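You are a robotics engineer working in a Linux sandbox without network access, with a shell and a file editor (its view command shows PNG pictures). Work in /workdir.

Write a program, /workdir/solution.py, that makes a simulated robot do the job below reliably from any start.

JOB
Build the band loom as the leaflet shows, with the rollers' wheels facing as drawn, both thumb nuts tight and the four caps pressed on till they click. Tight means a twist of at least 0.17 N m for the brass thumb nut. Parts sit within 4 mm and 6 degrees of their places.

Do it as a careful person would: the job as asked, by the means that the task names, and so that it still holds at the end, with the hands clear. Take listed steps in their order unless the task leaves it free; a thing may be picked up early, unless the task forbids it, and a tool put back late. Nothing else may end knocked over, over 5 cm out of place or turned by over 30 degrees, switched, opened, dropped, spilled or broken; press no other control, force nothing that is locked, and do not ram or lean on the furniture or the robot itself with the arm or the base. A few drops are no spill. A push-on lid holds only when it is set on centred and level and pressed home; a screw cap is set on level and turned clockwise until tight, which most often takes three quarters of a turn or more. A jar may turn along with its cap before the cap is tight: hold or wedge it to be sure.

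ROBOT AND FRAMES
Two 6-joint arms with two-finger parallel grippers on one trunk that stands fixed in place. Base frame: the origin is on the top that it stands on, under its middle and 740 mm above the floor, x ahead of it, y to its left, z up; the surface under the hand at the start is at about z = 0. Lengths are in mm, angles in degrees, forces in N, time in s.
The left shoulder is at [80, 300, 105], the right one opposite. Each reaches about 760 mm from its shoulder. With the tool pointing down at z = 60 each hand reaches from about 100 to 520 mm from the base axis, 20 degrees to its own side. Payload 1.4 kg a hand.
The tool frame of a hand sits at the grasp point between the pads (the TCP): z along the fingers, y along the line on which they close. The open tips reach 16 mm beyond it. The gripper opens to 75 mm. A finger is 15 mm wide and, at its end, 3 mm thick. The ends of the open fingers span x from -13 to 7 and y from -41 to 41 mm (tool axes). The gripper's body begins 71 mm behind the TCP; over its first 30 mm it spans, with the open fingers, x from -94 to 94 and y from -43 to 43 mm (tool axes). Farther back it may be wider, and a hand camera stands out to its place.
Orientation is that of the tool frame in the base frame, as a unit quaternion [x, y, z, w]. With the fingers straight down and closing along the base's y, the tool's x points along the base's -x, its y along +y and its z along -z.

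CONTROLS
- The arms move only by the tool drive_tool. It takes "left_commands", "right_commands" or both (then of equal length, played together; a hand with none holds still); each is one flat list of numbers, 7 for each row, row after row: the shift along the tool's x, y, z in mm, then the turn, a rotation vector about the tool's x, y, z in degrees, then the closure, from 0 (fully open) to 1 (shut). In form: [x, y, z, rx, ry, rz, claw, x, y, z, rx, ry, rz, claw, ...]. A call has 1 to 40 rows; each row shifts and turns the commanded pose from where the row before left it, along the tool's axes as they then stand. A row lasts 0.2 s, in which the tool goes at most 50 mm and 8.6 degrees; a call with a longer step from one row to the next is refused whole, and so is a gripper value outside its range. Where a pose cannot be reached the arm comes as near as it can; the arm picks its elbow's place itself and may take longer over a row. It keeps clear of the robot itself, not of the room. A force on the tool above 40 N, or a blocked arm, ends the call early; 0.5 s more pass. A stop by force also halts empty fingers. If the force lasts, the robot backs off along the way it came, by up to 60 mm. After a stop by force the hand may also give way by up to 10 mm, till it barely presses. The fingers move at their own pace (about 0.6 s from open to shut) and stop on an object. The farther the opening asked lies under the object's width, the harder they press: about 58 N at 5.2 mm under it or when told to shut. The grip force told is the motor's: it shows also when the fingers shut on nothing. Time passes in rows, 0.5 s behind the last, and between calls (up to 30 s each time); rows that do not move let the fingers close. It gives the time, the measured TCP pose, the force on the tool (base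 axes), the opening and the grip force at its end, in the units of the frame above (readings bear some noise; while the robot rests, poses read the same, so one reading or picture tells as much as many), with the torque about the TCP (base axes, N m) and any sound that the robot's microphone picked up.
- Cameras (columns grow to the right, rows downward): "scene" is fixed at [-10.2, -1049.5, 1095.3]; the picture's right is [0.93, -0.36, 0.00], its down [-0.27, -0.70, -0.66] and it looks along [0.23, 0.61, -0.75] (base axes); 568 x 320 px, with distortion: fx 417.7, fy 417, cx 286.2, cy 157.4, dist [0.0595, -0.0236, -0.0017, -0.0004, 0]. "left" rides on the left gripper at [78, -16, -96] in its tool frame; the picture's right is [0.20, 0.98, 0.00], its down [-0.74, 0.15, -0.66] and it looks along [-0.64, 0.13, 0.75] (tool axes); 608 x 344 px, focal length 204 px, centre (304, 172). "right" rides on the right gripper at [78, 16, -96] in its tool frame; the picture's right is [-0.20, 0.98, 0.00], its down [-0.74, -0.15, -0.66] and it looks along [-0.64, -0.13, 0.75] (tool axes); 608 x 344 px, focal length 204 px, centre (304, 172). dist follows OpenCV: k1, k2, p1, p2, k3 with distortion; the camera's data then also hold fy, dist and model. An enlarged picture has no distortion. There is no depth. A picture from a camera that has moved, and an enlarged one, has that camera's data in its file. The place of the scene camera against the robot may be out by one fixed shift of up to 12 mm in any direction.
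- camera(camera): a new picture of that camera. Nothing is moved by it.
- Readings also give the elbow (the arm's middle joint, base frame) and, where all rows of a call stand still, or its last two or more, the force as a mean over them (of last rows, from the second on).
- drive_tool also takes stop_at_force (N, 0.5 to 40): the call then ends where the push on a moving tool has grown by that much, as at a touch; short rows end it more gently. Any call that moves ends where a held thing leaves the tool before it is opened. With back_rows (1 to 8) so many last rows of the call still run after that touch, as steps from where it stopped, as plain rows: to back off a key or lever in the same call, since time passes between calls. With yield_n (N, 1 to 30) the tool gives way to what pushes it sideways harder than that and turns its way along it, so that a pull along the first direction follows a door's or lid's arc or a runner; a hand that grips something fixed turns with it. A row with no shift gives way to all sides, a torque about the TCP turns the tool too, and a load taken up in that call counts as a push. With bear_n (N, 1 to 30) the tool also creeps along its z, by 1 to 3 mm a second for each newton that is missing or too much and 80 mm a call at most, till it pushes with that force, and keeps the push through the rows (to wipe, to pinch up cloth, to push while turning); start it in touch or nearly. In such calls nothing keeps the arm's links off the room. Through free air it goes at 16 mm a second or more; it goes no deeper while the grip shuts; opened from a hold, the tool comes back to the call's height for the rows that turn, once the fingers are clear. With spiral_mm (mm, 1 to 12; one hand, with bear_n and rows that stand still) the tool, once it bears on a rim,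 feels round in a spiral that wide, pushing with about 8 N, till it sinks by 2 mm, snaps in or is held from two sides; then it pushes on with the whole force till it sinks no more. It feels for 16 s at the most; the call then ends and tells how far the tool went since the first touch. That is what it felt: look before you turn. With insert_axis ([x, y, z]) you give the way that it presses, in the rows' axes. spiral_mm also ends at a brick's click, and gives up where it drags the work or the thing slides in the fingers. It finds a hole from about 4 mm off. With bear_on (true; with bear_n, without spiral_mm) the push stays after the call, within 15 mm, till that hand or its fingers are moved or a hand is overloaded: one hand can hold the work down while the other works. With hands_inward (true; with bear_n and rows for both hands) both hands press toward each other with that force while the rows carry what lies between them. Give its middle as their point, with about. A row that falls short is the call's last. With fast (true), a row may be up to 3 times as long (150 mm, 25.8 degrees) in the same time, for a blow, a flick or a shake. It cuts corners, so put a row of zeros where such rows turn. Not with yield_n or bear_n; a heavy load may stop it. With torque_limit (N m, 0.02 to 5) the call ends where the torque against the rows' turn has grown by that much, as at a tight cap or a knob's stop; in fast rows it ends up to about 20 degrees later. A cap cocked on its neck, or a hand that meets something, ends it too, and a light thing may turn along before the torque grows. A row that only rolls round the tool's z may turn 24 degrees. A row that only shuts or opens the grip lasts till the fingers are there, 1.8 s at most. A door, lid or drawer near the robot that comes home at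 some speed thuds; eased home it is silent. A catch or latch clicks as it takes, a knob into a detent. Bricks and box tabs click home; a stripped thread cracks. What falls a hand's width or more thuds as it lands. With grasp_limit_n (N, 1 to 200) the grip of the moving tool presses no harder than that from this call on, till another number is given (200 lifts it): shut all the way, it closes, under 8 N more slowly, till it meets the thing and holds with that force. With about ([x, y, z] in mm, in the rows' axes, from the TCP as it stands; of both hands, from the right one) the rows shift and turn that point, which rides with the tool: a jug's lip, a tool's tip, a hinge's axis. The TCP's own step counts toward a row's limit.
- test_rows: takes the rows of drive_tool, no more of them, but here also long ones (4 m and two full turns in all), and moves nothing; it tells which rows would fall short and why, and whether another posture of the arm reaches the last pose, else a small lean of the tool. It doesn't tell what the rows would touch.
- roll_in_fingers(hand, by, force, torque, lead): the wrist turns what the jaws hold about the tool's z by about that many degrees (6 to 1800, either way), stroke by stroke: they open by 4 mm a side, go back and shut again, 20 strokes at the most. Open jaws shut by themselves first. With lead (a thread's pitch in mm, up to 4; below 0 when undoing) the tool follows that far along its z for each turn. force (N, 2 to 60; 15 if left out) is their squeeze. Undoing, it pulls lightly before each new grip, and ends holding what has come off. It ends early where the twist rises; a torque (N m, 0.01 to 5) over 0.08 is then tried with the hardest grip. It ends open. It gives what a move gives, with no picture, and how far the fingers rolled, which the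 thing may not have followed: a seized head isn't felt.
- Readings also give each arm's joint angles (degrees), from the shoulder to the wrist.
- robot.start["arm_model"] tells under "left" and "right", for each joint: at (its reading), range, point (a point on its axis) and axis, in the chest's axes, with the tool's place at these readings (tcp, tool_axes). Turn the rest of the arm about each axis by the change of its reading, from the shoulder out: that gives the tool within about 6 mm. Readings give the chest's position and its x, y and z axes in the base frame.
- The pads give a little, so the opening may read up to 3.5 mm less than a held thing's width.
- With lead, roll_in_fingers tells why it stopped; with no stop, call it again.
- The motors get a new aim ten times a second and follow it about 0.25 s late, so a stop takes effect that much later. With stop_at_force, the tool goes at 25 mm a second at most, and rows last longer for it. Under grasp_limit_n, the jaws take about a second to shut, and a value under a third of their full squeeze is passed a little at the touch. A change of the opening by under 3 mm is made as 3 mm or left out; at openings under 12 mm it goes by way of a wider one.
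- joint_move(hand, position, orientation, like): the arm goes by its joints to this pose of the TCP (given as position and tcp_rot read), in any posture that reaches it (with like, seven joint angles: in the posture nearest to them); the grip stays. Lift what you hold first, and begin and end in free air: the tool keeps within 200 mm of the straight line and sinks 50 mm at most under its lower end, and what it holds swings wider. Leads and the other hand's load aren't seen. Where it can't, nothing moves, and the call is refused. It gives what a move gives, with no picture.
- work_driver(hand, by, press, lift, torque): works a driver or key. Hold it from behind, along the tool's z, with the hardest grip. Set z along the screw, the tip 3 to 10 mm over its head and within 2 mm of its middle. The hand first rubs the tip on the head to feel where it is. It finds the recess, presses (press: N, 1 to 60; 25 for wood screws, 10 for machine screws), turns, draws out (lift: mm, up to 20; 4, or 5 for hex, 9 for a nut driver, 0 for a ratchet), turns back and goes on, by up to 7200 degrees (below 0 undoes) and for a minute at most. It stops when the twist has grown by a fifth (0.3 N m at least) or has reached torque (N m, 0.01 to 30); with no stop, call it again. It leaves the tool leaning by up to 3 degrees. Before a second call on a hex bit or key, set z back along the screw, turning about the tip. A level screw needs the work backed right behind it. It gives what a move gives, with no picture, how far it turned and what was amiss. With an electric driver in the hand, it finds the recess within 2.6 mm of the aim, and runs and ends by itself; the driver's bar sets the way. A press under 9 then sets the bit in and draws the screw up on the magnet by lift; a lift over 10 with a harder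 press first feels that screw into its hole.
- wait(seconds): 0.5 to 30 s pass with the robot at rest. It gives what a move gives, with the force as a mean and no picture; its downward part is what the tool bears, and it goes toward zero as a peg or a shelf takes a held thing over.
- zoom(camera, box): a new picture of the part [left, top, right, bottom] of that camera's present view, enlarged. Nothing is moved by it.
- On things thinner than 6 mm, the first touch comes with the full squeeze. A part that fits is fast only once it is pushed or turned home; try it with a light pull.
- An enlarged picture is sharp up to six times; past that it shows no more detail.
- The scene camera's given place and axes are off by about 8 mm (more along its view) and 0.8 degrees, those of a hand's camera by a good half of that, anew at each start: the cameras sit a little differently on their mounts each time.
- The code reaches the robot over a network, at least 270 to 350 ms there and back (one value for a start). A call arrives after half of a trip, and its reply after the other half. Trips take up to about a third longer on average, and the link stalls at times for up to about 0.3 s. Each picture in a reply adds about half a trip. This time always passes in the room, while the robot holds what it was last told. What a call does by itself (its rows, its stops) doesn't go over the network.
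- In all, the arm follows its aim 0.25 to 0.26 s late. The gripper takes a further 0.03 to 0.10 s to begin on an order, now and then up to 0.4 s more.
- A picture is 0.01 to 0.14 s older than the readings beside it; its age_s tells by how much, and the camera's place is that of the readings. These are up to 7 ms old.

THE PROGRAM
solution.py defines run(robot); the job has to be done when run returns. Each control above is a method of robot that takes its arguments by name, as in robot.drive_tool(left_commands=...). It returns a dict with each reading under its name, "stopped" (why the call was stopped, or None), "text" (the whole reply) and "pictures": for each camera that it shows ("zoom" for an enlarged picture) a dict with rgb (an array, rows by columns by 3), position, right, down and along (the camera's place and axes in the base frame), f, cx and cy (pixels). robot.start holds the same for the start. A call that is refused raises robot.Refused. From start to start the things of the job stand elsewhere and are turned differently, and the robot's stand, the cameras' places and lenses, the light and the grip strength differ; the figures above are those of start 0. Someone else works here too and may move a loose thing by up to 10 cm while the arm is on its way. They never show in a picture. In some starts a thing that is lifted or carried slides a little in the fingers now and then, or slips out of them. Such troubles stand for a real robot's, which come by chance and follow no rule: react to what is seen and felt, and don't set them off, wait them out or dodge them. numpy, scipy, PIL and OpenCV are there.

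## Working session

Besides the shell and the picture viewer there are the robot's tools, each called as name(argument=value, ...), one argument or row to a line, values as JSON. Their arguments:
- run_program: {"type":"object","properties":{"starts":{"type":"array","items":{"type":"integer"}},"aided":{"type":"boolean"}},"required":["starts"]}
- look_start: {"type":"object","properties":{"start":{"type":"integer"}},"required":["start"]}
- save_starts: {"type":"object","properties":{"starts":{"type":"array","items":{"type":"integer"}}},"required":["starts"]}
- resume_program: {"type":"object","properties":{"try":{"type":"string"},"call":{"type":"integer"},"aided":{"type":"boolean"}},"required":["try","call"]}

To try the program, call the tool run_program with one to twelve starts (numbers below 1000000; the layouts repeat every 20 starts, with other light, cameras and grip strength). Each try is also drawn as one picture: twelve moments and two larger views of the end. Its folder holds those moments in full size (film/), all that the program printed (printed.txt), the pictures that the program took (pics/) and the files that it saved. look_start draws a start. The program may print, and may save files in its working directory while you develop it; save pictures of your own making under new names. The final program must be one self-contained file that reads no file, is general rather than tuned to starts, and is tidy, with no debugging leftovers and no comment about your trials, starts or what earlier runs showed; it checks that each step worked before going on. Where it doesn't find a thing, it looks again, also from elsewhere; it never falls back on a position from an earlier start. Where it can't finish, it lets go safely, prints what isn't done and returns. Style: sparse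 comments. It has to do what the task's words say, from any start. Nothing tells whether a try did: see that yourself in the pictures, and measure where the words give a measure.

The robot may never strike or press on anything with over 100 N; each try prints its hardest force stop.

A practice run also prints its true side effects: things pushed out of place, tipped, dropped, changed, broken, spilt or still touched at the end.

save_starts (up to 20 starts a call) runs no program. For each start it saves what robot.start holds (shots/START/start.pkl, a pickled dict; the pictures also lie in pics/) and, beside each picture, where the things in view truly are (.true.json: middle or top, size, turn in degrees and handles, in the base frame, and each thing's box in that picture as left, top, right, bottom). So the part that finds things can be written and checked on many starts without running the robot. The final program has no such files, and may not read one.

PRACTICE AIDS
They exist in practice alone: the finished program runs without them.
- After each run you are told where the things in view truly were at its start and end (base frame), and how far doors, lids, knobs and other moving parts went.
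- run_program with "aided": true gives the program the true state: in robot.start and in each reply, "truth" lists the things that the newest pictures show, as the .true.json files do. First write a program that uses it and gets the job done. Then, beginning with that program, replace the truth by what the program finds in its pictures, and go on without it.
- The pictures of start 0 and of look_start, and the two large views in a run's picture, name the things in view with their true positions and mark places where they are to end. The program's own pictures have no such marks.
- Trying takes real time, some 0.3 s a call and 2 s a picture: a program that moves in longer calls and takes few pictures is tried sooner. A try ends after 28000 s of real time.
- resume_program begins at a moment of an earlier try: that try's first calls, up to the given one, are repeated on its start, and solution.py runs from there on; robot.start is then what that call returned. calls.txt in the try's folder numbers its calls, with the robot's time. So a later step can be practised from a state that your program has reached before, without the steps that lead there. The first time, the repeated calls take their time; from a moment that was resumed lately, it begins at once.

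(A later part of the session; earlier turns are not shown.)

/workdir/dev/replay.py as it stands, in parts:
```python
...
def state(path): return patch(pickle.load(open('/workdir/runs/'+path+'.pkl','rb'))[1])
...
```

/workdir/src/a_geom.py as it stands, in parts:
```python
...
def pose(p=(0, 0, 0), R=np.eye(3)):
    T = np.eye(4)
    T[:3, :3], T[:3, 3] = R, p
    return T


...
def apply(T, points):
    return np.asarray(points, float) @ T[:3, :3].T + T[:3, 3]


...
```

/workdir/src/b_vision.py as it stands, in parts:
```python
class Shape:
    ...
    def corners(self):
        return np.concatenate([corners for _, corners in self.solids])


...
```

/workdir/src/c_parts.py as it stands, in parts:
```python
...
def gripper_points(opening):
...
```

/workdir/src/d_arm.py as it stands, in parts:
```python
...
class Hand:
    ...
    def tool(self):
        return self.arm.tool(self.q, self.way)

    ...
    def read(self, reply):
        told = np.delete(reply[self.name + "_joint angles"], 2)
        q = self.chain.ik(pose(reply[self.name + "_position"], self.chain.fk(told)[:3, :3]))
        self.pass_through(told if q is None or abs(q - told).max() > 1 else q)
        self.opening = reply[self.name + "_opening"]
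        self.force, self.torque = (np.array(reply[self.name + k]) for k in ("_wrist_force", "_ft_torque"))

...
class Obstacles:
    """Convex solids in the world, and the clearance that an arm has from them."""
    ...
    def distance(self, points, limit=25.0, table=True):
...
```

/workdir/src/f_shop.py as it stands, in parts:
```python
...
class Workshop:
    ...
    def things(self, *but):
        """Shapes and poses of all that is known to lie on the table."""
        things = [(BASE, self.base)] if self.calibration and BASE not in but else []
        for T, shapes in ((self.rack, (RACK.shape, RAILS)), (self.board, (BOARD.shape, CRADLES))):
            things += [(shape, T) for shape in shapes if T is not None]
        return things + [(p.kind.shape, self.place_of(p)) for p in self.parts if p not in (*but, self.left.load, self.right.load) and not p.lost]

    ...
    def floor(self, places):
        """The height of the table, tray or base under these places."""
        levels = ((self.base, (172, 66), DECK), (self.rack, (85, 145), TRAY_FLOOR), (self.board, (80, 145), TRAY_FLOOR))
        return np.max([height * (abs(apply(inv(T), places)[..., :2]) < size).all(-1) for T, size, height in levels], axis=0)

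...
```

View /workdir/view/s.png

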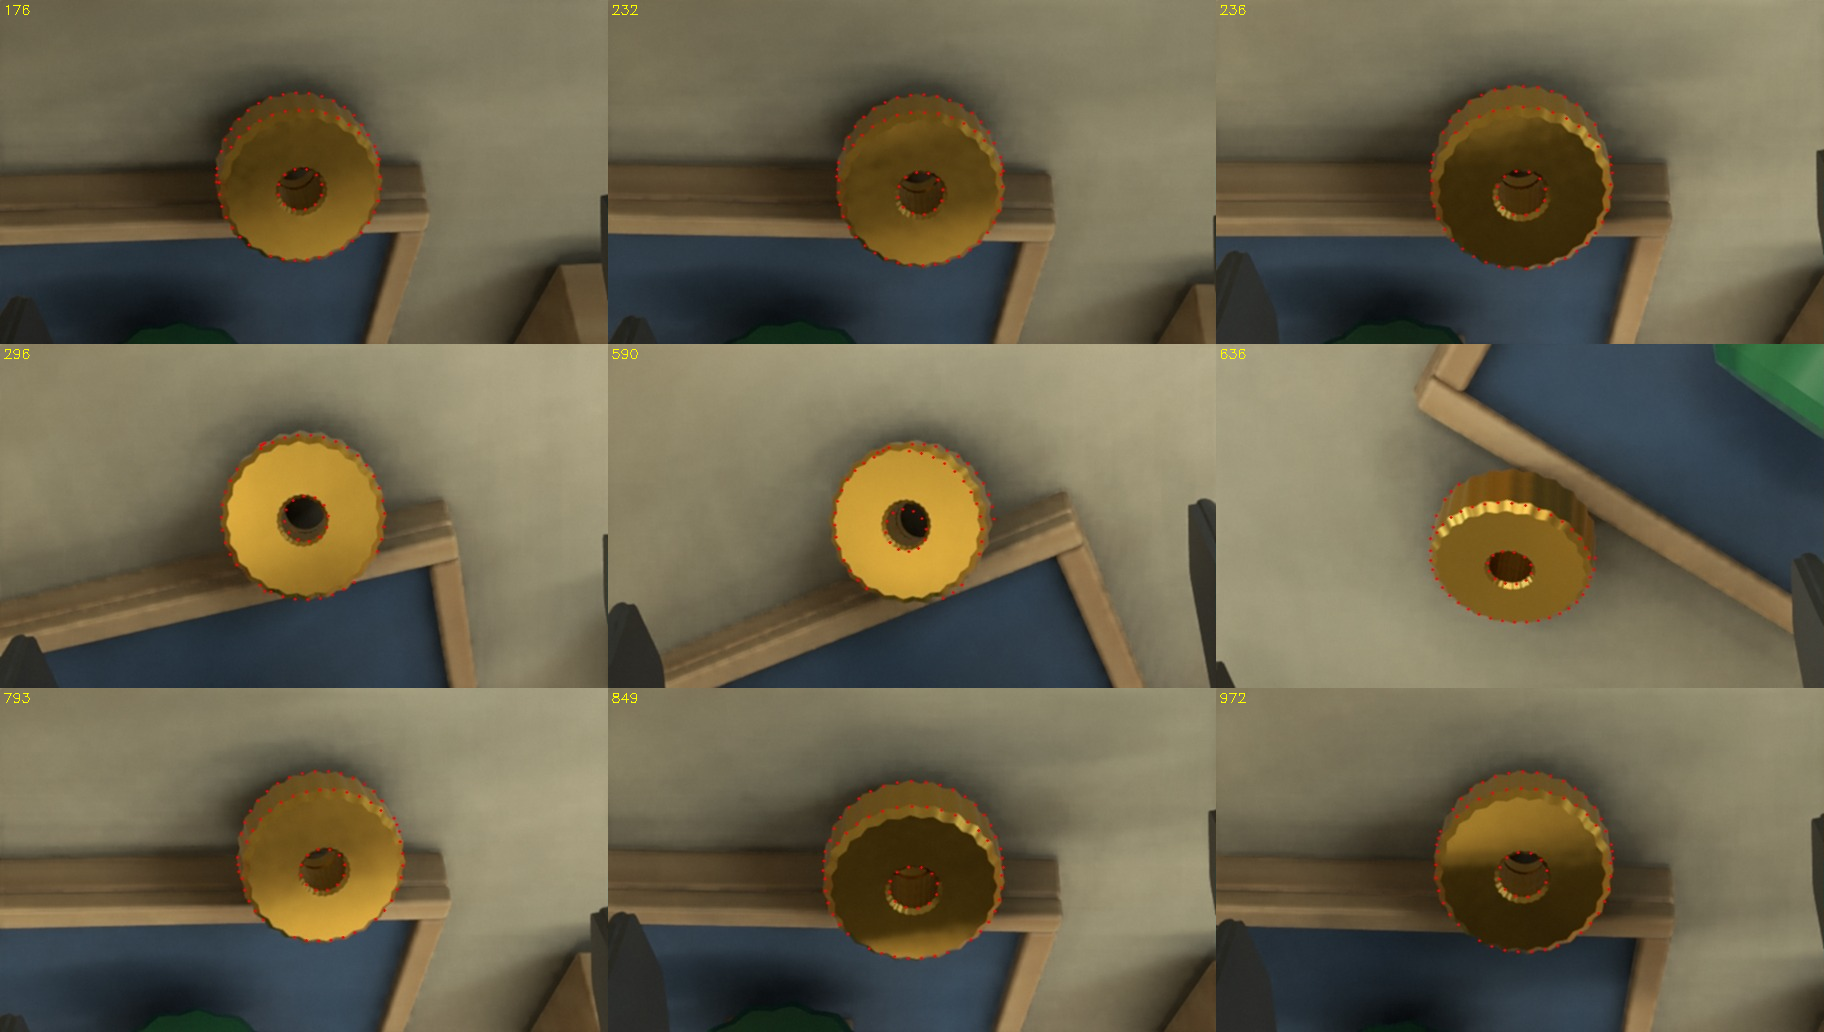

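```bash
cd /workdir; cat dev/c.py; W=330 python3 dev/c.py 034_start4 236 245; sed -n 1,200p dev/replay.py
```

```text
"""c.py RUN FROM TO : short view of calls"""
exec(open('/workdir/dev/replay.py').read())
run,a,b=sys.argv[1],int(sys.argv[2]),int(sys.argv[3])
L=calls(run)
for n in range(a,b+1):
    if n not in L: continue
    name,kw,r=L[n]
    if name in('zoom','camera'): continue
    h=kw.get('hand') or ('left' if 'left_commands' in kw else 'right')
    if not isinstance(r,dict) or h+'_position' not in r: print(n,name,str(r)[:200]); continue
    extra=[l for l in r['text'].split('\n') if not l.startswith(('left','right','chest','time'))]
    rows=len(kw.get(h+'_commands',[]))//7
    print(n,name[:5],h[0],rows,np.array(r[h+'_position']).round(),np.delete(r[h+'_joint angles'],2).round(1),'F',np.round(r[h+'_wrist_force']),'o',r[h+'_opening'],' '.join(extra)[:int(os.environ.get('W',170))])
237 drive r 1 [ 223. -366.   36.] [-26.4 -35.  149.7  42.9  76.5 -36.8] F [ 1. -2.  1.] o 40.9 
238 drive r 2 [ 227. -365.   24.] [-24.9 -32.5 151.4  39.2  77.4 -35.5] F [-6. -0. 10.] o 40.7 
239 drive r 2 [ 226. -365.   22.] [-24.9 -32.  151.5  39.1  77.5 -34.9] F [-4.  1. 11.] o 40.7 
240 drive r 2 [ 226. -366.   22.] [-25.8 -31.9 151.5  39.1  76.7 -35.6] F [-6.  5. 13.] o 40.7 
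241 drive r 2 [ 226. -365.   22.] [-25.6 -31.9 151.5  39.1  76.8 -35.6] F [-4.  2. 12.] o 40.7 
242 drive r 2 [ 226. -365.   22.] [-25.4 -31.9 151.5  39.   77.  -35.5] F [-4.  1. 11.] o 40.7 
243 drive l 2 [230. 470. 222.] [-45.2 -18.5  98.9  72.   89.7   0.1] F [-0.  0. -1.] o 75.0 
244 drive r 3 [ 227. -366.   24.] [-25.4 -32.5 151.4  39.1  77.  -35.4] F [-3.  2.  2.] o 40.9 
245 drive r 1 [ 227. -366.   25.] [-25.4 -32.5 151.4  39.1  77.  -35.4] F [-3.  1.  2.] o 40.9 
exec(open('/workdir/dev/rt.py').read())
sys.path.insert(0,'/workdir/tools'); from sheet import sheet
def log(*a,show=None): pass
built.log=log
def overlay(pic,shape,T,hidden=None,scale=1,im=None,col=(0,0,255)):
    if im is None: im=cv2.resize(np.ascontiguousarray(pic.rgb[:,:,::-1]).astype(np.uint8),None,fx=scale,fy=scale,interpolation=cv2.INTER_CUBIC)
    e=shape.seen_from(inv(T)[:3,3]); P=apply(T,e[:,0]); ok=P[:,2]>10
    if hidden: ok&=~hidden(P)
    for u,v in (pic.project(P[ok])+0.5)*scale-0.5:
        if abs(u)<1e4 and abs(v)<1e4: cv2.circle(im,(int(round(u*16)),int(round(v*16))),14,col,-1,cv2.LINE_AA,4)
    return im
def state(path): return patch(pickle.load(open('/workdir/runs/'+path+'.pkl','rb'))[1])
_L={}
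def calls(run):
    if run not in _L: _L[run]={n:(name,kw,r) for n,name,kw,r in devlog.load('/workdir/runs/'+run)}
    return _L[run]
def view_at(run,w,n):
    """view whose wide picture is call n"""
    L=calls(run); h=w.hands[L[n][1]['camera']=='right']; k=n
    while h.name+'_opening' not in L[k][2]: k-=1
    h.read(L[k][2]); h.way=np.zeros(6)
    data=[L[n-1][2]['pictures']['zoom']] if L[n-1][0]=='zoom' else []
    data.append(list(L[n][2]['pictures'].values())[0])
    return View(h,[Picture(d) for d in data])
```

```bash
cd /workdir; cat src/c_parts.py; cat > dev/t40.py <<'E'
exec(open('/workdir/dev/replay.py').read())
np.set_printoptions(precision=1,suppress=True)
for run,c in [('034_start4',242),('034_start4',331),('034_start4',855),('034_start4',918),('034_start23',234),('034_start10',121),('034_start5',821)]:
    w=state(run+'/c%d'%c); p=w.latest; g=p.tried[-1]; h=g.hand; T=p.pose@g.approach
    print(run,c,p.kind.name,p.pose[:3,3],'up',p.pose[:3,2].round(2),'T',T[:3,3],'tool-T',h.tool[:3,3]-T[:3,3],'z',T[:3,2].round(2),'y',T[:3,1].round(2),'F',h.force)
    pts=gripper_points(round(g.opening)); tips=pts[pts[:,2]>5]
    ob=Obstacles(w.things(p))
    print('   tip z',apply(T,tips)[:,2].min().round(1),apply(h.tool,tips)[:,2].min().round(1),'clear planned',round(ob.distance(apply(T,tips),table=False),1),'at',round(ob.distance(apply(h.tool,tips),table=False),1),'bottom',apply(p.pose,p.kind.shape.corners())[:,2].min().round(1),'floor',w.floor(p.pose[:3,3]))
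E
python3 dev/t40.py
```

```text
ALONG_X, ALONG_Y = np.array([Y, Z, X]).T, np.array([X, Z, -Y]).T
DECK, BLOCK, STUD_TIP = 24.0, 64.0, 85.5
POST_SLOTS = [(x, y) for x in (-135, 135) for y in (46, -46)]
STUDS = [(-66, 34), (-66, -34)]
CARD_SLOT, COMB_SLOT = (8, 0), (74, 0)
TRAY_FLOOR = 8.0
RACK_POSTS = [(x, y) for y in (-104, -39) for x in (41, -41)]


def block(x, y, z):
    return np.array(list(itertools.product(x, y, z)), float)


def base_shape():
    shape = Shape(4.0, 0.1).box(344.3, 132.2, 0, DECK).box(22, 100, DECK, BLOCK, (-66, 0))
    for at in POST_SLOTS:
        shape.opening(rectangle(50.7, 12.7) + at, DECK)
    for at in STUDS:
        shape.rod(2.9, BLOCK, STUD_TIP, at=at, rims=(False, True), bevel=0.6)
    return shape.opening(rectangle(59, 12.8) + CARD_SLOT, DECK).opening(rectangle(8.6, 90.6) + COMB_SLOT, DECK)


def tray_shape(width):
    x, y = width / 2, 145
    shape = Shape(6.0).prism(rectangle(2 * x, 2 * y), 0, 14, convex=False).opening(rectangle(2 * x - 8, 2 * y - 8), 14)
    shape.solid(block((4 - x, x - 4), (4 - y, y - 4), (0, TRAY_FLOOR)))
    for s in (1, -1):
        shape.solid(block((s * x - 4 * s, s * x), (-y, y), (0, 14))).solid(block((-x, x), (s * y - 4 * s, s * y), (0, 14)))
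    return shape


def rails_shape():
    shape = Shape()
    for x, y, dx, dy in ((0, -104, 71, 12), (0, -39, 71, 12), (-35, 61, 36, 12), (49, 71, 10, 50)):
        shape.solid(block((x - dx, x + dx), (y - dy, y + dy), (0, 20)))
    return shape


def cradles_shape():
    shape = Shape()
    for x, y in itertools.product((-36, 36), (-97, -5)):
        shape.solid(block((x - 12, x + 12), (y - 5, y + 5), (0, 31)))
    return shape


def mast_shape():
    """The robot's own trunk; only its foot has edges to look for."""
    shape = Shape(4.0).rod(50, 0, 42)
    for radius, high in ((54, 58), (38, 125), (24, 900)):
        shape.solid([(x, y, z) for x, y in circle(radius, 12) for z in (43, high)])
    return shape


def post_shape():
    half = np.array([(25, -46), (25, 6), (18, 45.5), (7.5, 45.5), (5.5, 43.5), (5.5, 9), (2.9, 6)])
    shape = Shape(2.5, 0.2).prism(np.r_[half, half[::-1] * (-1, 1)], -6, 6, ALONG_Y, convex=False)
    for s in (1, -1):
        shape.solid([(s * x, y, z) for x, z in [*half[:6], (5.5, -46)] for y in (-6, 6)])
    return shape.solid(block((-6.5, 6.5), (-6, 6), (-46, 6)))


def roller_shape(wound):
    """The origin is the middle of the drum; the wheel is on the -y side."""
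    shape = Shape(2.5).rod(17.7, 53.5, 67, ALONG_Y, bevel=1.2).rod(13, -39.5, 39.5, ALONG_Y, bevel=1.0)
    shape.rod(5, 39.5, 53.5, ALONG_Y, rims=(False, False)).rod(5, -57, -39.5, ALONG_Y, rims=(True, False), bevel=0.4)
    return shape.rod(15.9, -31.7, 31.7, ALONG_Y) if wound else shape


def cap_shape():
    outline = [(11, -10), (11, 10), (-11, 10), (-11, -10), (-6.3, -10), (-6.3, -1), (6.3, -1), (6.3, -10)]
    shape = Shape(1.5, 0.3).prism(np.array(outline), -16, 16, ALONG_X, convex=False)
    for y, z in (((6.3, 11), (-10, 10)), ((-11, -6.3), (-10, 10)), ((-11, 11), (-1, 10))):
        shape.solid(block((-16, 16), y, z))
    return shape


def nut_shape():
    shape = Shape(2.0).rod(12.65, -1.65, 6.5, bevel=0.4).rod(6.5, -6.5, -1.65, rims=(True, False))
    return shape.opening(circle(3.5, 12), 6.5)


def bar_shape():
    shape = Shape(2.5, 0.2).box(22, 100, -6, 6)
    for y, frame in itertools.product((-34, 34), (np.eye(3), DOWN)):
        shape.opening(circle(3.75, 12) + (0, y), 6, frame)
    return shape


def comb_shape():
    return Shape(2.5, 0.1).box(8, 90, -39, 39)


def pack_shape():
    corner = np.array([(29, 24.5), (27.7, 27.7), (24.5, 29)])
    return Shape(2.5, 0.1).prism(np.concatenate([corner @ rot(Z, -90 * k)[:2, :2] for k in range(4)]), -6, 6, ALONG_Y)


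def finger_edges(opening):
    shape = Shape(2.0)
    outer = np.array([(5.3, 3.35, 12), (5.7, 7.4, -12), (5.7, 23.3, -50.2)]) + Y * opening / 2
    inner = np.array([(-6.8, -0.4, 13.4), (-56.5, 2.6, -41.4)]) + Y * opening / 2
    for side in (1, -1):
        for line, out in ((outer[:2], side), (outer[1:], side), (inner, -side)):
            shape.line(*line * (1, side, 1), (0.6, 0, -0.8), (0.6, 0, -0.8), out * Y)
    return shape


# Sections through a finger: z, the least x and the thickness.
FINGER = np.array([(15, -6, 3), (-12, -30, 7.5), (-52, -66, 25), (-71, -84, 25)])


@functools.lru_cache(200)
def gripper_shape(opening):
    shape = Shape().solid(block((-94, 8), (-43, 43), (-101, -68)))
    for s, k in itertools.product((1, -1), range(3)):
        shape.solid([(x, s * (opening / 2 + y), z) for z, back, thick in FINGER[k:k + 2] for x in (back, 6.5)
                     for y in (0, thick)])
    return shape


@functools.lru_cache(200)
def gripper_points(opening):
    points = [block(np.linspace(-94, 10, 6), np.linspace(-45, 45, 5), (-71,)), block((-94, -44, 10), (-45, 0, 45), (-101,)),
              block((-94, -44, -6), (-38, 38), (-130, -160, -190)), block((72, 100), (-30, -10, 10, 30), (-92, -118)),
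              block((15, 35, 55), (-14, 14), (-105,))]
    for z in (15, 8, 0, -10, -20, -31, -42, -54):
        back, thick = (np.interp(-z, -FINGER[:, 0], FINGER[:, k]) for k in (1, 2))
        ys = np.outer((1, -1), (opening / 2, opening / 2 + thick)).ravel()
        points.append(block(np.linspace(back, 7, 2 + int(-back / 9)), ys, (z,)))
    return np.concatenate(points)
034_start4 242 nut [ 229.1 -369.8    5.9] up [-0.5 -0.   0.9] T [ 227.9 -369.2   16. ] tool-T [-4.1  1.3  2.3] z [ 0.4  0.  -0.9] y [-0.2  1.  -0.1] F [-4.4  0.6 11.2]
   tip z -2.4 0.1 clear planned -1.6 at -0.8 bottom -2.9 floor 0.0
034_start4 331 nut [ 231.5 -372.4    4.8] up [-0.6  0.2  0.8] T [ 228.5 -372.2   13.8] tool-T [-2.8  1.7  5.8] z [ 0.2  0.1 -1. ] y [0.6 0.8 0.2] F [-1.1 -2.3 13.9]
   tip z -6.0 -0.1 clear planned -3.7 at 0.9 bottom -4.3 floor 0.0
034_start4 855 nut [ 229.5 -370.     5.3] up [-0.5 -0.   0.9] T [ 224.7 -370.    15.5] tool-T [-4.1  0.7  0.6] z [ 0.4 -0.  -0.9] y [-0.2  1.  -0.1] F [-3.8  3.4 11.2]
   tip z -3.3 -2.6 clear planned -1.3 at -1.0 bottom -3.5 floor 0.0
034_start4 918 nut [ 229.9 -370.     5.3] up [-0.5  0.   0.9] T [ 225.1 -369.9   15.4] tool-T [-3.4  0.9  1. ] z [ 0.4 -0.  -0.9] y [-0.2  1.  -0.1] F [-2.9 -3.2 10.4]
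   tip z -3.4 -2.2 clear planned -1.3 at -1.7 bottom -3.5 floor 0.0
034_start23 234 nut [ 357.8 -376.9    6.2] up [-0.   0.5  0.9] T [ 357.8 -375.7   14.9] tool-T [ 2.6 -1.7  4.1] z [-0. -0. -1.] y [-1. -0.  0.] F [ 1.  -0.4  7.3]
   tip z -0.3 3.8 clear planned 2.9 at 1.0 bottom -2.6 floor 0.0
034_start10 121 nut [ 520.8 -607.5    5.8] up [-0.  0.  1.] T [ 517.5 -604.1   18.2] tool-T [ 1.1 -0.8  3.7] z [ 0.3 -0.3 -0.9] y [ 0.7  0.7 -0. ] F [-8.8  5.  -1.6]
   tip z 1.6 5.3 clear planned 25.0 at 25.0 bottom -0.8 floor 0.0
034_start5 821 cap [478.2 105.9   8.5] up [-0. -0.  1.] T [478.2 106.2  25.4] tool-T [ 1.1 -1.1  3.6] z [-0.  -0.1 -1. ] y [ 1.  -0.2  0. ] F [ 6.6 -3.6  0.8]
   tip z 9.6 13.1 clear planned 25.0 at 25.0 bottom -1.8 floor 0.0
```

```bash
cd /workdir; cat src/f_shop.py
```

```text
PARKED = np.array([-45, -18, 98, 72, 90, 0.0])
TABLE = grid((90, 610), (-660, 290), 25, 10)


MAST, RAILS, CRADLES = mast_shape(), rails_shape(), cradles_shape()
RACK_LAYOUT = [(POST, pose((x, y, 54))) for x, y in RACK_POSTS] + [(PACK, pose((-35, 61, 37))), (COMB, pose((49, 71, 47)))]
STOCK = {BAR: 1, NUT: 2, POST: 4, GREEN: 1, RED: 1, CAP: 4, COMB: 1, PACK: 1}


def wall_shape(x, y, lean):
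    """Leaflets that lean back from this line."""
    return Shape().solid([(x + lean * z + back, side, z) for back in (0, 400) for side in y for z in (0, 330)])


class Part:
    """A loose part; goal is its place in the base's frame once it has been built in."""

    def __init__(self, kind, T):
        self.kind, self.pose, self.goal, self.lost, self.tried = kind, T, None, False, []


class Workshop:
    """The two arms and what is known of the table."""

    def __init__(self, robot):
        self.hands = self.left, self.right = Hand(robot, "left"), Hand(robot, "right")
        self.random = np.random.default_rng(1)
        self.calibration = self.rack = self.board = None
        self.mast, self.room, self.parts, self.views = np.eye(4), np.zeros((0, 3)), [], []
        self.unknown = [wall_shape(420, (-900, 900), 0.3), Shape().solid(block((100, 700), (-900, 900), (0, 125))),
                        Shape().solid(block((100, 700), (330, 900), (0, 170)))]
        self.outlooks = {hand: self.sample_outlooks(hand) for hand in self.hands}

    @property
    def base(self):
        return self.calibration.base

    def sample_outlooks(self, hand):
        """High places for the hand to look from, with the camera's pose at each."""
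        found = []
        for q in self.random.uniform((-65, -25, 40, 25, 45, -105), (70, 50, 140, 85, 135, 105), (16000, 6)):
            T = hand.chain.fk(q)
            if 170 < T[2, 3] < 270 and 130 < T[0, 3] < 450 and T[2, 2] < -0.68 and (T @ hand.mount)[2, 2] < -0.6:
                found.append((q, T))
        return found

    def place_of(self, part):
        return part.pose if part.goal is None else self.base @ part.goal

    def built(self):
        return [part for part in self.parts if part.goal is not None]

    def things(self, *but):
        """Shapes and poses of all that is known to lie on the table."""
        things = [(BASE, self.base)] if self.calibration and BASE not in but else []
        for T, shapes in ((self.rack, (RACK.shape, RAILS)), (self.board, (BOARD.shape, CRADLES))):
            things += [(shape, T) for shape in shapes if T is not None]
        return things + [(p.kind.shape, self.place_of(p)) for p in self.parts if p not in (*but, self.left.load, self.right.load) and not p.lost]

    def fence(self):
        """Leaflets and other kits stand all round the loom's things, so only the room where these have lain counts as free."""
        corners = self.room = np.concatenate([apply(T, shape.corners()) for shape, T in self.things()] + [self.room])
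        corners = np.r_[corners, corners[:8] + 40 * X]
        right, left = corners[:, 1].min(), corners[:, 1].max()
        self.unknown = [Shape().solid(block((100, 700), (left + near, 1000), (0, high))) for near, high in ((15, 50), (150, 170))]
        self.unknown.append(Shape().solid([(x, right - 45 - 0.6 * z - back, z) for x, back, z in block((400, 800), (0, 400), (0, 330))]))
        for y in np.arange(-900, 900, 100):
            near = abs(corners[:, 1] - np.clip(y + 50, right, left)) < 170
            self.unknown.append(wall_shape(corners[near, 0].max(initial=420) + 8, (y, y + 100), 0.62))

    def obstacles(self, hand, but=None, parked=False, coming=()):
        other = self.hands[hand is self.left]
        q = PARKED if parked else other.q
        joints, arm, cube = apply(other.arm.foot, other.chain.frames(q)[0]), Shape(), block(*[(-50, 50)] * 3)
        for a, b in zip(joints[:4], joints[1:5]):
            arm.solid(np.r_[a + cube, b + cube])
        arm.solid(apply(other.arm.tool(q), gripper_points(75)))
        return Obstacles(self.things(but) + [(MAST, self.mast), *coming] + [(shape, np.eye(4)) for shape in (arm, *self.unknown)])

    def travel(self, hand, q, opening=None):
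        points = gripper_points(round(max(hand.opening, opening or 0)))
        if hand.load:
            corners = apply(hand.in_tool, hand.load.kind.shape.corners())
            points = np.r_[points, corners, corners - hand.slide() * hand.tool[2, :3]]
        hand.sync()
        hand.follow(self.obstacles(hand).route(hand, hand.q, q, points)[1:], opening=opening)

    def park(self, hand):
        if abs(hand.q - PARKED).max() > 3:
            self.travel(hand, PARKED)

    def seen(self, camera, points, reach):
        """Which points a camera at this pose sees steeply from above, clear of the fingers."""
        P = apply(inv(camera), points)
        u, v = (P[:, :2] / np.maximum(P[:, 2:], 1) * FOCAL).T
        free = (abs(u) < 285) & (abs(v) < 155) & ((v < -45) | (abs(u) > 175 + 0.5 * v))
        return free & (norm(P) < reach) & (camera[2, 3] - points[:, 2] > 0.6 * norm(P))

    def go_look(self, hand, merit, count=1):
        """Goes to the outlook of the highest merit that can be reached."""
        obstacles, cameras = self.obstacles(hand), [hand.arm.foot @ T @ hand.mount for _, T in self.outlooks[hand]]
        ranks = [merit(q, camera) - 0.0005 * abs(q - hand.q).max() for (q, _), camera in zip(self.outlooks[hand], cameras)]
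        for k in np.argsort(ranks)[::-1]:
            q = self.outlooks[hand][k][0]
            if ranks[k] <= 0:
                break
            if obstacles.clearance(hand, q, gripper_points(75)) > 20:
                try:
                    self.travel(hand, q, None if hand.load else 75)
                except Trouble:
                    continue
                del self.outlooks[hand][k]
                return True
        return False

    def go_see(self, hand, points, *but):
        """Goes to the nearest outlook with a clear sight of these points."""
        things, middle = Obstacles(self.things(*but)), points.mean(0)
        self.go_look(hand, lambda q, camera: self.seen(camera, points, 420).all()
                     and (1.1 - things.cover(camera, points)) * 100 / norm(camera[:3, 3] - middle))

    def fit_base(self, view, T, shift, turn, tip=0.5):
        """Fits the base, with the posts that stand in it, starting from the pose T."""
        hand, loom, covers = view.hand, Shape(rounding=0.2).add(BASE, np.eye(4)), self.things(BASE, *self.built())
        for part in self.built():
            if part.kind is POST:
                loom.add(part.kind.shape, part.goal)
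            else:
                covers.append((part.kind.shape, T @ part.goal))
        if hand.load:
            covers.append((hand.load.kind.shape, hand.tool @ hand.in_tool))
        return Fit(view.pictures, loom, inv(view.camera) @ T, np.diag([shift, shift, 6 * tip, tip, tip, turn]), view.hidden(covers))

    def find_base(self, hand):
        """Looks from one place after another till the base is found."""
        area, places = grid((200, 440), (-330, 120), 30, DECK), grid((150, 500), (-340, 130), 8)
        for _ in range(6):
            self.go_look(hand, lambda q, camera: self.seen(camera, area, 430).mean())
            view = hand.look()
            picture, camera, tip = view.pictures[0], view.camera, 0.7 if self.calibration else 2.5
            found = picture.sweep(camera, BASE, np.eye(4), places, np.arange(0, 360, 4), 4, view.blind(picture))
            fits = [self.fit_base(view, flat(*place, yaw + turn), 9, 3, tip) for _, place, yaw in peaks(found, 14, 5) for turn in (0, 180)]
            best = max(fits, key=lambda fit: fit.score * (fit.count > 200))
            best = self.fit_base(view, camera @ best.pose, 4, 1, 0.8)
            log("base", hand.name, round(best.score, 2), best.count, [round(f.score, 2) for f in fits])
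            if best.score > 0.78 and best.count > 200:
                T = camera @ best.pose
                T = flat(*T[:2, 3], 0, yaw_of(T))
                if self.calibration:
                    self.calibration.base = T
                else:
                    self.calibration = Calibration([h.arm for h in self.hands], T)
                    self.calibration.add(hand.arm, view.q, view.way, hand.mount @ best.pose, best.cov)
                return
        raise BaseMoved("the loom's base was not found")

    def sight_base(self, view):
        """Gives the base's pose as this view shows it, and follows the base, which slides easily."""
        for shift, turn, least in ((4, 1.2, 0.8), (14, 5, 0.8), (2, 0.6, 0.62)):
            fit = self.fit_base(view, self.base, shift, turn)
            log("sight", view.hand.name, round(fit.score, 2), fit.count, untwist(inv(self.base) @ view.camera @ fit.pose), show=(view, fit))
            if fit.score > least and fit.count > 60:
                seen = view.camera @ fit.pose
                self.calibration.base = flat(*seen[:2, 3], 0, yaw_of(seen))
                return seen
        raise BaseMoved("the base is not where it was")

    def calibrate(self, hand):
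        """Looks at the base from where its seen place is least certain, till it is certain."""
        outline = apply(self.base, grid((-170, 170), (-60, 60), 30, DECK))
        views = []

        def merit(q, camera):
            share = self.seen(camera, outline, 380).mean()
            return share and share > 0.5 and share * np.trace(self.calibration.doubt(hand.arm, q, 0)[:3, :3]) ** 0.5

        while len(views) < 12 and sum(v[0] is hand.arm for v in self.calibration.views) < 7:
            if not self.go_look(hand, merit):
                break
            view = hand.look()
            spread = np.linalg.cholesky(self.calibration.doubt(hand.arm, view.q, view.way) + np.diag([1, 1, 1, .1, .1, .1]))
            fit = Fit(view.pictures, BASE, inv(view.camera) @ self.base, 1.3 * spread, view.hidden())
            log("calib", hand.name, round(fit.score, 2), fit.count, untwist(inv(self.base) @ view.camera @ fit.pose))
            if fit.score > 0.7 and fit.count > 140:
                self.calibration.add(hand.arm, view.q, view.way, hand.mount @ fit.pose, fit.cov)
            views.append(view)
        return views

    def survey(self, hand, cells, limit=6):
        """Looks till these cells of the table have been seen."""
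        views = []
        while len(cells) and len(views) < limit:
            if not self.go_look(hand, lambda q, camera: self.seen(camera, cells, 440).sum() / 100):
                break
            views.append(hand.look())
            cells = cells[~self.seen(views[-1].camera, cells, 460)]
        return views, cells

    def balance(self, hand, views):
        """Sets a camera's white from the base's wood and the brightness of its pictures."""
        wood, colours = apply(self.base, np.r_[grid((-35, 55), (20, 55), 10, DECK), grid((90, 160), (-25, 25), 10, DECK)]), []
        for view in views:
            picture, P = view.pictures[-1], apply(inv(view.camera), wood)
            pixels = picture.project(P)
            colours += list(picture.sample(pixels[None])[0][picture.inside(pixels) & ~view.hidden()(P)])
        level = 0.95 * np.median([np.percentile(view.pictures[-1].rgb[..., 1], 85) for view in views])
        hand.white = (level * np.median([c / max(c[1], 1) for c in colours], axis=0) / (1.15, 1, 0.75)).astype("f")

    def place_trays(self):
        """Tells the rack, with its upright parts, from the rollers' board."""
        trays, loaded = find_trays(self.views), Shape(rounding=0.2).add(RACK.shape, np.eye(4)).add(RAILS, np.eye(4))
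        for kind, T in RACK_LAYOUT:
            loaded.add(kind.shape, T)
        loaded.edges = loaded.edges[::2]
        near = [[view for view in self.views if norm((view.camera - T)[:2, 3]) < 420] for T in trays]
        fits = []
        for (k, T), turn in itertools.product(enumerate(trays), (0, 180)):
            score, T = fit_in_views(near[k], loaded, T @ flat(0, 0, 0, turn), 6, 2)
            yes, all_ = colour_votes(near[k], PACK.tone, apply(T @ dict(RACK_LAYOUT)[PACK], block((-15, 0, 15), (0,), (10, 25))))
            fits.append((score + 0.3 * yes.sum() / (1 + all_.sum()), T, k))
        log("racks", [round(fit[0], 2) for fit in fits])
        score, rack, k = max(fits, key=lambda fit: fit[0], default=(0, None, 0))
        if score < 0.65 or len(trays) < 2:
            return False
        self.rack, self.board = rack, fit_in_views(near[1 - k], BOARD.shape, trays[1 - k], 6, 2)[1]
        self.parts = [Part(kind, rack @ T) for kind, T in RACK_LAYOUT]
        return True

    def floor(self, places):
        """The height of the table, tray or base under these places."""
        levels = ((self.base, (172, 66), DECK), (self.rack, (85, 145), TRAY_FLOOR), (self.board, (80, 145), TRAY_FLOOR))
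        return np.max([height * (abs(apply(inv(T), places)[..., :2]) < size).all(-1) for T, size, height in levels], axis=0)

    def detect(self, kind, views, rests):
        """Poses at which these views show parts of this kind that are not known yet, the surest first."""
        found, known = [], [self.place_of(p)[:3, 3] for p in self.parts if p.kind is kind and not p.lost]
        limit = apply(self.rack, block((-85, 85), (-145, 145), (0,)))[:, 1].max() + 15
        for view, rest in itertools.product(views, rests):
            height = apply(rest, kind.mark)[2]
            for spot in spots(view, kind, height + 4):
                floor = self.floor(spot) + (4.3 if kind in (GREEN, RED) and self.floor(spot) == TRAY_FLOOR else 0)
                eye = view.camera[:3, 3]
                spot = eye + (spot - eye) * (floor + height - eye[2]) / (spot[2] - eye[2])
                if not (40 < spot[0] < 720 and -800 < spot[1] < limit) or sum(norm(spot - f[2]) < 12 for f in found) > 3:
                    continue
                score, T = match(view, kind, rest, spot * (1, 1, 0) + Z * floor, 7, (), kind.yaws)
                score -= 0.08 * (rest is not kind.rests[0])
                if score > 0.3 and all(norm(T[:3, 3] - other) > 18 for other in known):
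                    found.append((score, T[:3, 3], spot, T))
        merged = []
        for _, place, _, T in peaks(found, 20, 12):
            scores = sorted([f[0] for f in found if norm(f[1] - place) < 14] + [0.3, 0.3])[::-1]
            merged.append((0.6 * scores[0] + 0.25 * scores[1] + 0.15 * scores[2], place, T))
        log("detect", kind.name, [(round(float(s), 2), p.round()) for s, p, _ in peaks(merged, 20, 6)])
        return [T for score, _, T in peaks(merged, 20, 12) if score > 0.45]

    def comb_through(self, kind, views, centre, radius):
        """Tries every place round a centre that shows the kind's colour; this also finds what leans or lies against its like."""
        places, found = grid(centre[0] + radius * np.array([-1, 1]), centre[1] + radius * np.array([-1, 1]), 4), []
        places[:, 2] = self.floor(places)
        for other in self.parts:
            places = places[norm((places - self.place_of(other)[:3, 3])[:, :2]) > 20 * (other.kind is kind and not other.lost)]
        for view, rest in itertools.product(views, kind.rests):
            picture, mark = view.pictures[-1], apply(rest, kind.mark)
            here, centred = places[colour_votes([view], kind.tone, places + mark * Z)[0] > 0], shifted(rest, -mark * (1, 1, 0))
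            hits = picture.sweep(view.camera, kind.shape, centred, here, kind.yaws, 2, view.blind(picture)) if len(here) else []
            for _, spot, yaw in peaks(hits, 15, 3):
                T = flat(*spot, yaw) @ centred
                fit = Fit(view.pictures, kind.shape, inv(view.camera) @ T, resting_spread(T, 4, 6, 4, 7), view.hidden(self.things()))
                colour, share = colour_match(view, kind, fit.pose, self.things())
                found.append((fit.score * colour * min(1, share / 0.6, fit.count / 30), view.camera @ fit.pose))
        log("comb", kind.name, [(round(float(s), 2), T[:3, 3].round(), round(tilt_of(T))) for s, T in sorted(found, key=lambda v: -v[0])[:4]])
        return [T for score, T in sorted(found, key=lambda v: -v[0]) if score > (0.5 if kind.plain else 0.75)]

    def inspect(self, hand, kind, T):
        """Takes a close look at a part found at about T, to tell how it rests."""
        self.go_see(hand, kind.top(T))
        view, place = hand.look(apply(T, 1.6 * kind.shape.corners())), apply(T, kind.mark) * (1, 1, 0)
        found = [match(view, kind, rest, place + self.floor(place) * Z, 6, self.things(), kind.yaws) for rest in kind.rests]
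        log("inspect", [round(float(score), 2) for score, _ in found])
        score, best = max(found, key=lambda v: v[0] + 0.05 * (v is found[0]))
        return best if score > 0.55 else T

    def take_stock(self):
        for kind, count in STOCK.items():
            count -= sum(part.kind is kind for part in self.parts)
            if count > 0:
                self.parts += [Part(kind, T) for T in self.detect(kind, self.views, kind.rests[:1])[:count]]
        return len(self.parts) == sum(STOCK.values())

    def place_mast(self):
        """Finds the robot's trunk among the places that the arms measure."""
        fits = [(Fit(view.pictures, MAST, inv(view.camera), np.diag([14, 14, 2, 0.3, 0.3, 0.01]), view.hidden()), view) for view in self.views]
        fit, view = max(fits, key=lambda v: v[0].count * (v[0].score > 0.9))
        if fit.score > 0.9 and fit.count > 16:
            self.mast = flat(*(view.camera @ fit.pose)[:2, 3], 0, 0)

    def look_round(self, hand, views):
        """Looks at what these views have left unseen of the hand's side of the table."""
        cells = TABLE[(TABLE[:, 1] + 40) * hand.side > -30]
        for view in views:
            cells = cells[~self.seen(view.camera, cells, 440)]
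        self.views += views + self.survey(hand, cells)[0]
        self.park(hand)

    def start_up(self):
        for hand in self.hands:
            self.park(hand)
            for _ in range(4):
                if hand.fit_mount():
                    break
                self.go_look(hand, lambda q, camera: 1 + self.random.random())
            self.park(hand)
        self.find_base(self.right)
        for hand in (self.right, self.left):
            views = self.calibrate(hand)
            self.balance(hand, views)
            self.look_round(hand, views)
        for _ in range(2):
            if (self.rack is not None or self.place_trays()) and self.take_stock():
                break
            for hand in self.hands:
                self.look_round(hand, [])
        if self.rack is None and not self.place_trays():
            raise Trouble("the parts rack and board were not found")
        self.take_stock()
        self.face_board()
        self.place_mast()
        self.fence()
        for kind, count in STOCK.items():
            for _ in range(count - sum(part.kind is kind for part in self.parts)):
                self.parts.append(Part(kind, self.board))
                self.parts[-1].lost = True

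    def face_board(self):
        """Turns the board's pose so that its cradles lie at the rollers' end."""
        rollers = [apply(inv(self.board), part.pose[:3, 3])[1] for part in self.parts if part.kind in (GREEN, RED)]
        self.board = self.board @ flat(0, 0, 0, 180 * (sum(rollers) > 0))
```

```bash
cd /workdir; cat src/b_vision.py | sed -n 1,110p; grep -n "class Fit" -A95 src/b_vision.py
```

```text
class Shape:
    """Edges to look for in pictures, and convex solids that hide things or must be avoided."""

    def __init__(self, step=3.0, rounding=0.0):
        self.step, self.rounding, self.edges, self.rods, self.solids = step, rounding, np.zeros((0, 5, 3)), [], []

    def line(self, a, b, face1, face2, bright=(0, 0, 0), trim=1.0):
        a, b = np.asarray(a, float), np.asarray(b, float)
        length, inward = norm(b - a), np.add(face1, face2) * self.rounding * (1 - max(np.dot(face1, face2), 0))
        count = max(1, round((length - 2 * trim) / self.step))
        for t in trim + (np.arange(count) + 0.5) / count * (length - 2 * trim):
            row = [a + (b - a) * t / length - inward, (b - a) / length, face1, face2, bright]
            self.edges = np.concatenate([self.edges, [row]])
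        return self

    def solid(self, points):
        hull = ConvexHull(points)
        self.solids.append((np.unique(hull.equations.round(5), axis=0), hull.points[hull.vertices]))
        return self

    def prism(self, outline, low, high, frame=np.eye(3), convex=True):
        """An anticlockwise outline in the frame's xy plane, drawn out along its z."""
        ends = [np.c_[outline, np.full(len(outline), h)] @ frame.T for h in (low, high)]
        axis = frame[:, 2]
        sides = np.cross(np.roll(ends[0], -1, axis=0) - ends[0], axis)
        sides /= norm(sides)[:, None]
        for i, side in enumerate(sides):
            for ring, face in zip(ends, (-axis, axis)):
                self.line(ring[i], ring[(i + 1) % len(ring)], side, face)
            if side @ sides[i - 1] < 0.8:
                self.line(ends[0][i], ends[1][i], side, sides[i - 1])
        return self.solid(np.concatenate(ends)) if convex else self

    def box(self, x, y, low, high, at=(0, 0)):
        return self.prism(rectangle(x, y) + at, low, high)

    def opening(self, outline, height, frame=np.eye(3)):
        """The rim of a hole in the face at this height; the face is brighter than the hole."""
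        ring, up = np.c_[outline, np.full(len(outline), height)] @ frame.T, frame[:, 2]
        for a, b in zip(ring, np.roll(ring, -1, axis=0)):
            self.line(a, b, up, up, np.cross(b - a, up), trim=min(1.0, norm(b - a) / 4))
        return self

    def rod(self, radius, low, high, frame=np.eye(3), at=(0, 0), rims=(True, True), bevel=0.0):
        count = int(np.clip(2 * np.pi * radius / self.step, 12, 40))
        axis, centre = frame[:, 2], frame @ (*at, 0)
        out = np.c_[circle(1, count), np.zeros(count)] @ frame.T
        for h, sign, rim in zip((low, high), (-1, 1), rims):
            for r in out if rim else ():
                point = centre + r * (radius - bevel) + axis * (h - sign * bevel)
                self.edges = np.concatenate([self.edges, [[point, np.cross(axis, r), r, sign * axis, 0 * r]]])
        self.rods.append((centre + axis * (low + 1.5), centre + axis * (high - 1.5), radius))
        ring = np.c_[circle(radius - bevel, 12), np.zeros(12)] @ frame.T + centre
        return self.solid(np.concatenate([ring + axis * (low + bevel), ring + axis * (high - bevel)]))

    def add(self, shape, T):
        edges = shape.edges @ T[:3, :3].T
        edges[:, 0] += T[:3, 3]
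        self.edges = np.concatenate([self.edges, edges])
        self.rods += [(apply(T, a), apply(T, b), radius) for a, b, radius in shape.rods]
        for _, corners in shape.solids:
            self.solid(apply(T, corners))
        return self

    def seen_from(self, eye):
        """Points, directions and bright sides of the edges that face the eye."""
        point, along, face1, face2, bright = self.edges.transpose(1, 0, 2)
        ray = (eye - point) / norm(eye - point)[:, None]
        c1, c2 = (ray * face1).sum(1), (ray * face2).sum(1)
        keep = (np.maximum(c1, c2) > 0.05) & ((np.minimum(c1, c2) < 0.02) | (np.minimum(c1, c2) > 0.15))
        found = [np.stack([point, along, bright], 1)[keep]]
        for a, b, radius in self.rods:
            axis = (b - a) / norm(b - a)
            out = eye - a - axis * (axis @ (eye - a))
            c = radius / max(norm(out), radius)
            for sign in (-1, 1):
                r = (c * out + sign * np.sqrt(1 - c * c) * np.cross(axis, out)) / norm(out) * radius
                found.append([[p + r, axis, 0 * r] for p in np.linspace(a, b, 1 + int(norm(b - a) / self.step))])
        found = np.concatenate(found)
        return found[~self.hides(eye, found[:, 0], -0.15 - self.rounding)]

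    def hides(self, eye, points, grow=0.0):
        return blocked([planes for planes, _ in self.solids], eye, points, grow)

    def corners(self):
        return np.concatenate([corners for _, corners in self.solids])


def blocked(solids, eye, points, grow=0.0):
    """Which points are hidden from the eye by these convex solids, each given by its planes."""
    hidden = np.zeros(len(points), bool)
    for planes in solids:
        start = points @ planes[:, :3].T + planes[:, 3] - grow
        rate = (eye - points) @ planes[:, :3].T
        t = -start / np.where(abs(rate) < 1e-9, 1e-9, rate)
        enter, leave = np.where(rate < 0, t, 0).max(1), np.where(rate >= 0, t, 1).min(1)
        hidden |= np.maximum(enter, 0) < np.minimum(leave, 1)
    return hidden


def rectangle(x, y):
    return np.array([(-x, -y), (x, -y), (x, y), (-x, y)]) / 2


def circle(radius, count):
    a = np.arange(count) * 2 * np.pi / count
    return radius * np.c_[np.cos(a), np.sin(a)]


PICTURE, FOCAL = np.array([608, 344]), 204.0
212:class Fit:
213-    """Pose of a shape in the camera's frame, fitted to the edges in pictures from one place.
214-
215-    spread maps unit noise to twists in the shape's frame and says how far off the guess may be.
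216-    hidden tells which points in the camera's frame other things cover."""
217-
218-    def __init__(self, pictures, shape, guess, spread, hidden=None, keep=None):
219-        self.pictures, self.shape, self.hidden, self.keep = pictures, shape, hidden, keep
220-        self.guess, self.spread, self.pose = guess, spread, guess
221-        self.x, self.score, self.count = np.zeros(spread.shape[1]), 0.0, 0
222-        self.cov = spread @ spread.T
223-        random = np.random.default_rng(0)
224-        for width in (1.0, 0.25):
225-            if not self.search(width, random):
226-                return
227-        for sigma in (1.5, 1.0, 0.7):
228-            if not self.polish(sigma):
229-                return
230-
231-    def move(self, x):
232-        self.x, self.pose = x, self.guess @ twist(self.spread @ x)
233-
234-    def samples(self, pictures):
235-        point, along, bright = self.shape.seen_from(inv(self.pose)[:3, 3]).transpose(1, 0, 2)
236-        P, R = apply(self.pose, point), self.pose[:3, :3]
237-        free = P[:, 2] > 20
238-        if self.hidden:
239-            free &= ~self.hidden(P)
240-        if self.keep:
241-            free &= self.keep(point)
242-        for picture in pictures:
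243-            pixels = picture.project(P)
244-            tangent = picture.project(P + 0.1 * along @ R.T) - pixels
245-            use = free & picture.inside(pixels) & (norm(tangent) > 0.02 * picture.f / np.maximum(P[:, 2], 1))
246-            if use.sum() < 2:
247-                continue
248-            free = free & ~use
249-            p, pixels = P[use], pixels[use]
250-            normal = tangent[use, ::-1] * (-1, 1) / norm(tangent[use])[:, None]
251-            push = np.c_[normal, -(normal * p[:, :2]).sum(1) / p[:, 2]] * (picture.f / p[:, 2:]) @ R
252-            J = np.c_[push, np.radians(np.cross(point[use], push))]
253-            yield picture, pixels, normal, np.sign((push * bright[use]).sum(1)), J
254-
255-    def search(self, width, random):
256-        """Annealed particle search over the edge responses, widest picture first."""
257-        found = list(self.samples(self.pictures[::-1] if width == 1 else self.pictures))
258-        if sum(len(f[1]) for f in found) < 8:
259-            return False
260-        J = np.concatenate([f[4] for f in found]) @ self.spread
261-        reach = int(np.clip(3 * width * np.percentile(norm(J), 80), 5, 70))
262-        strength = np.concatenate([f[0].edge_peaks(*f[1:4], reach)[0] for f in found])
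263-        some = random.permutation(len(J))[:220]
264-        J, strength = J[some], strength[some]
265-        s = np.arange(2 * reach + 1)
266-        cloud = random.normal(size=(2500, len(self.x))) * width
267-        cloud[0] = 0
268-        shape = np.linalg.cholesky(np.linalg.inv(J.T @ J / len(J) + np.eye(len(self.x)) * (reach / width / 8) ** 2))
269-        for sigma in np.geomspace(max(reach / 8, 1.3), 1.2, 5):
270-            field = (strength[:, None, :] * np.exp(-0.5 * ((s[:, None] - s) / sigma) ** 2).astype("f")).max(2)
271-            field = np.pad(field, ((0, 0), (1, 1)))
272-            place = np.clip(np.rint(cloud @ J.T).astype(int) + reach + 1, 0, 2 * reach + 2)
273-            score = field[np.arange(len(J)), place].mean(1) - 0.004 * ((cloud + self.x) ** 2).sum(1)
274-            best = cloud[np.argsort(-score)[:40]]
275-            noise = random.normal(size=(1200, len(self.x))) @ shape.T * sigma * 0.6
276-            cloud = np.concatenate([best, np.repeat(best, 30, axis=0) + noise])
277-        self.move(self.x + best[0])
278-        return True
279-
280-    def polish(self, sigma):
281-        found = list(self.samples(self.pictures))
282-        if sum(len(f[1]) for f in found) < 8:
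283-            self.score = 0.0
284-            return False
285-        peaks = [f[0].edge_peaks(*f[1:4], 5) for f in found]
286-        strength, place = (np.concatenate(v) for v in zip(*peaks))
287-        J = np.concatenate([f[4] for f in found]) @ self.spread
288-        noise = np.concatenate([np.hypot(1.2, 0.5 * norm(f[4][:, :3])) for f in found])
289-        rows, step = np.arange(len(J)), np.zeros(len(self.x))
290-        for _ in range(5):
291-            off = place - (J @ step)[:, None]
292-            weight = strength * np.exp(-0.5 * (off / (sigma * noise[:, None] / 1.2)) ** 2)
293-            k = weight.argmax(1)
294-            w = weight[rows, k] / noise ** 2
295-            H = (J.T * w) @ J + np.eye(len(step))
296-            step = np.linalg.solve(H, (J.T * w) @ place[rows, k] - self.x)
297-        self.move(self.x + step)
298-        self.cov = self.spread @ np.linalg.inv(H) @ self.spread.T
299-        self.count = len(J)
300-        self.score = float(((strength > 0.15) & (abs(off) < 0.9 * noise[:, None])).any(1).mean())
301-        return True
```

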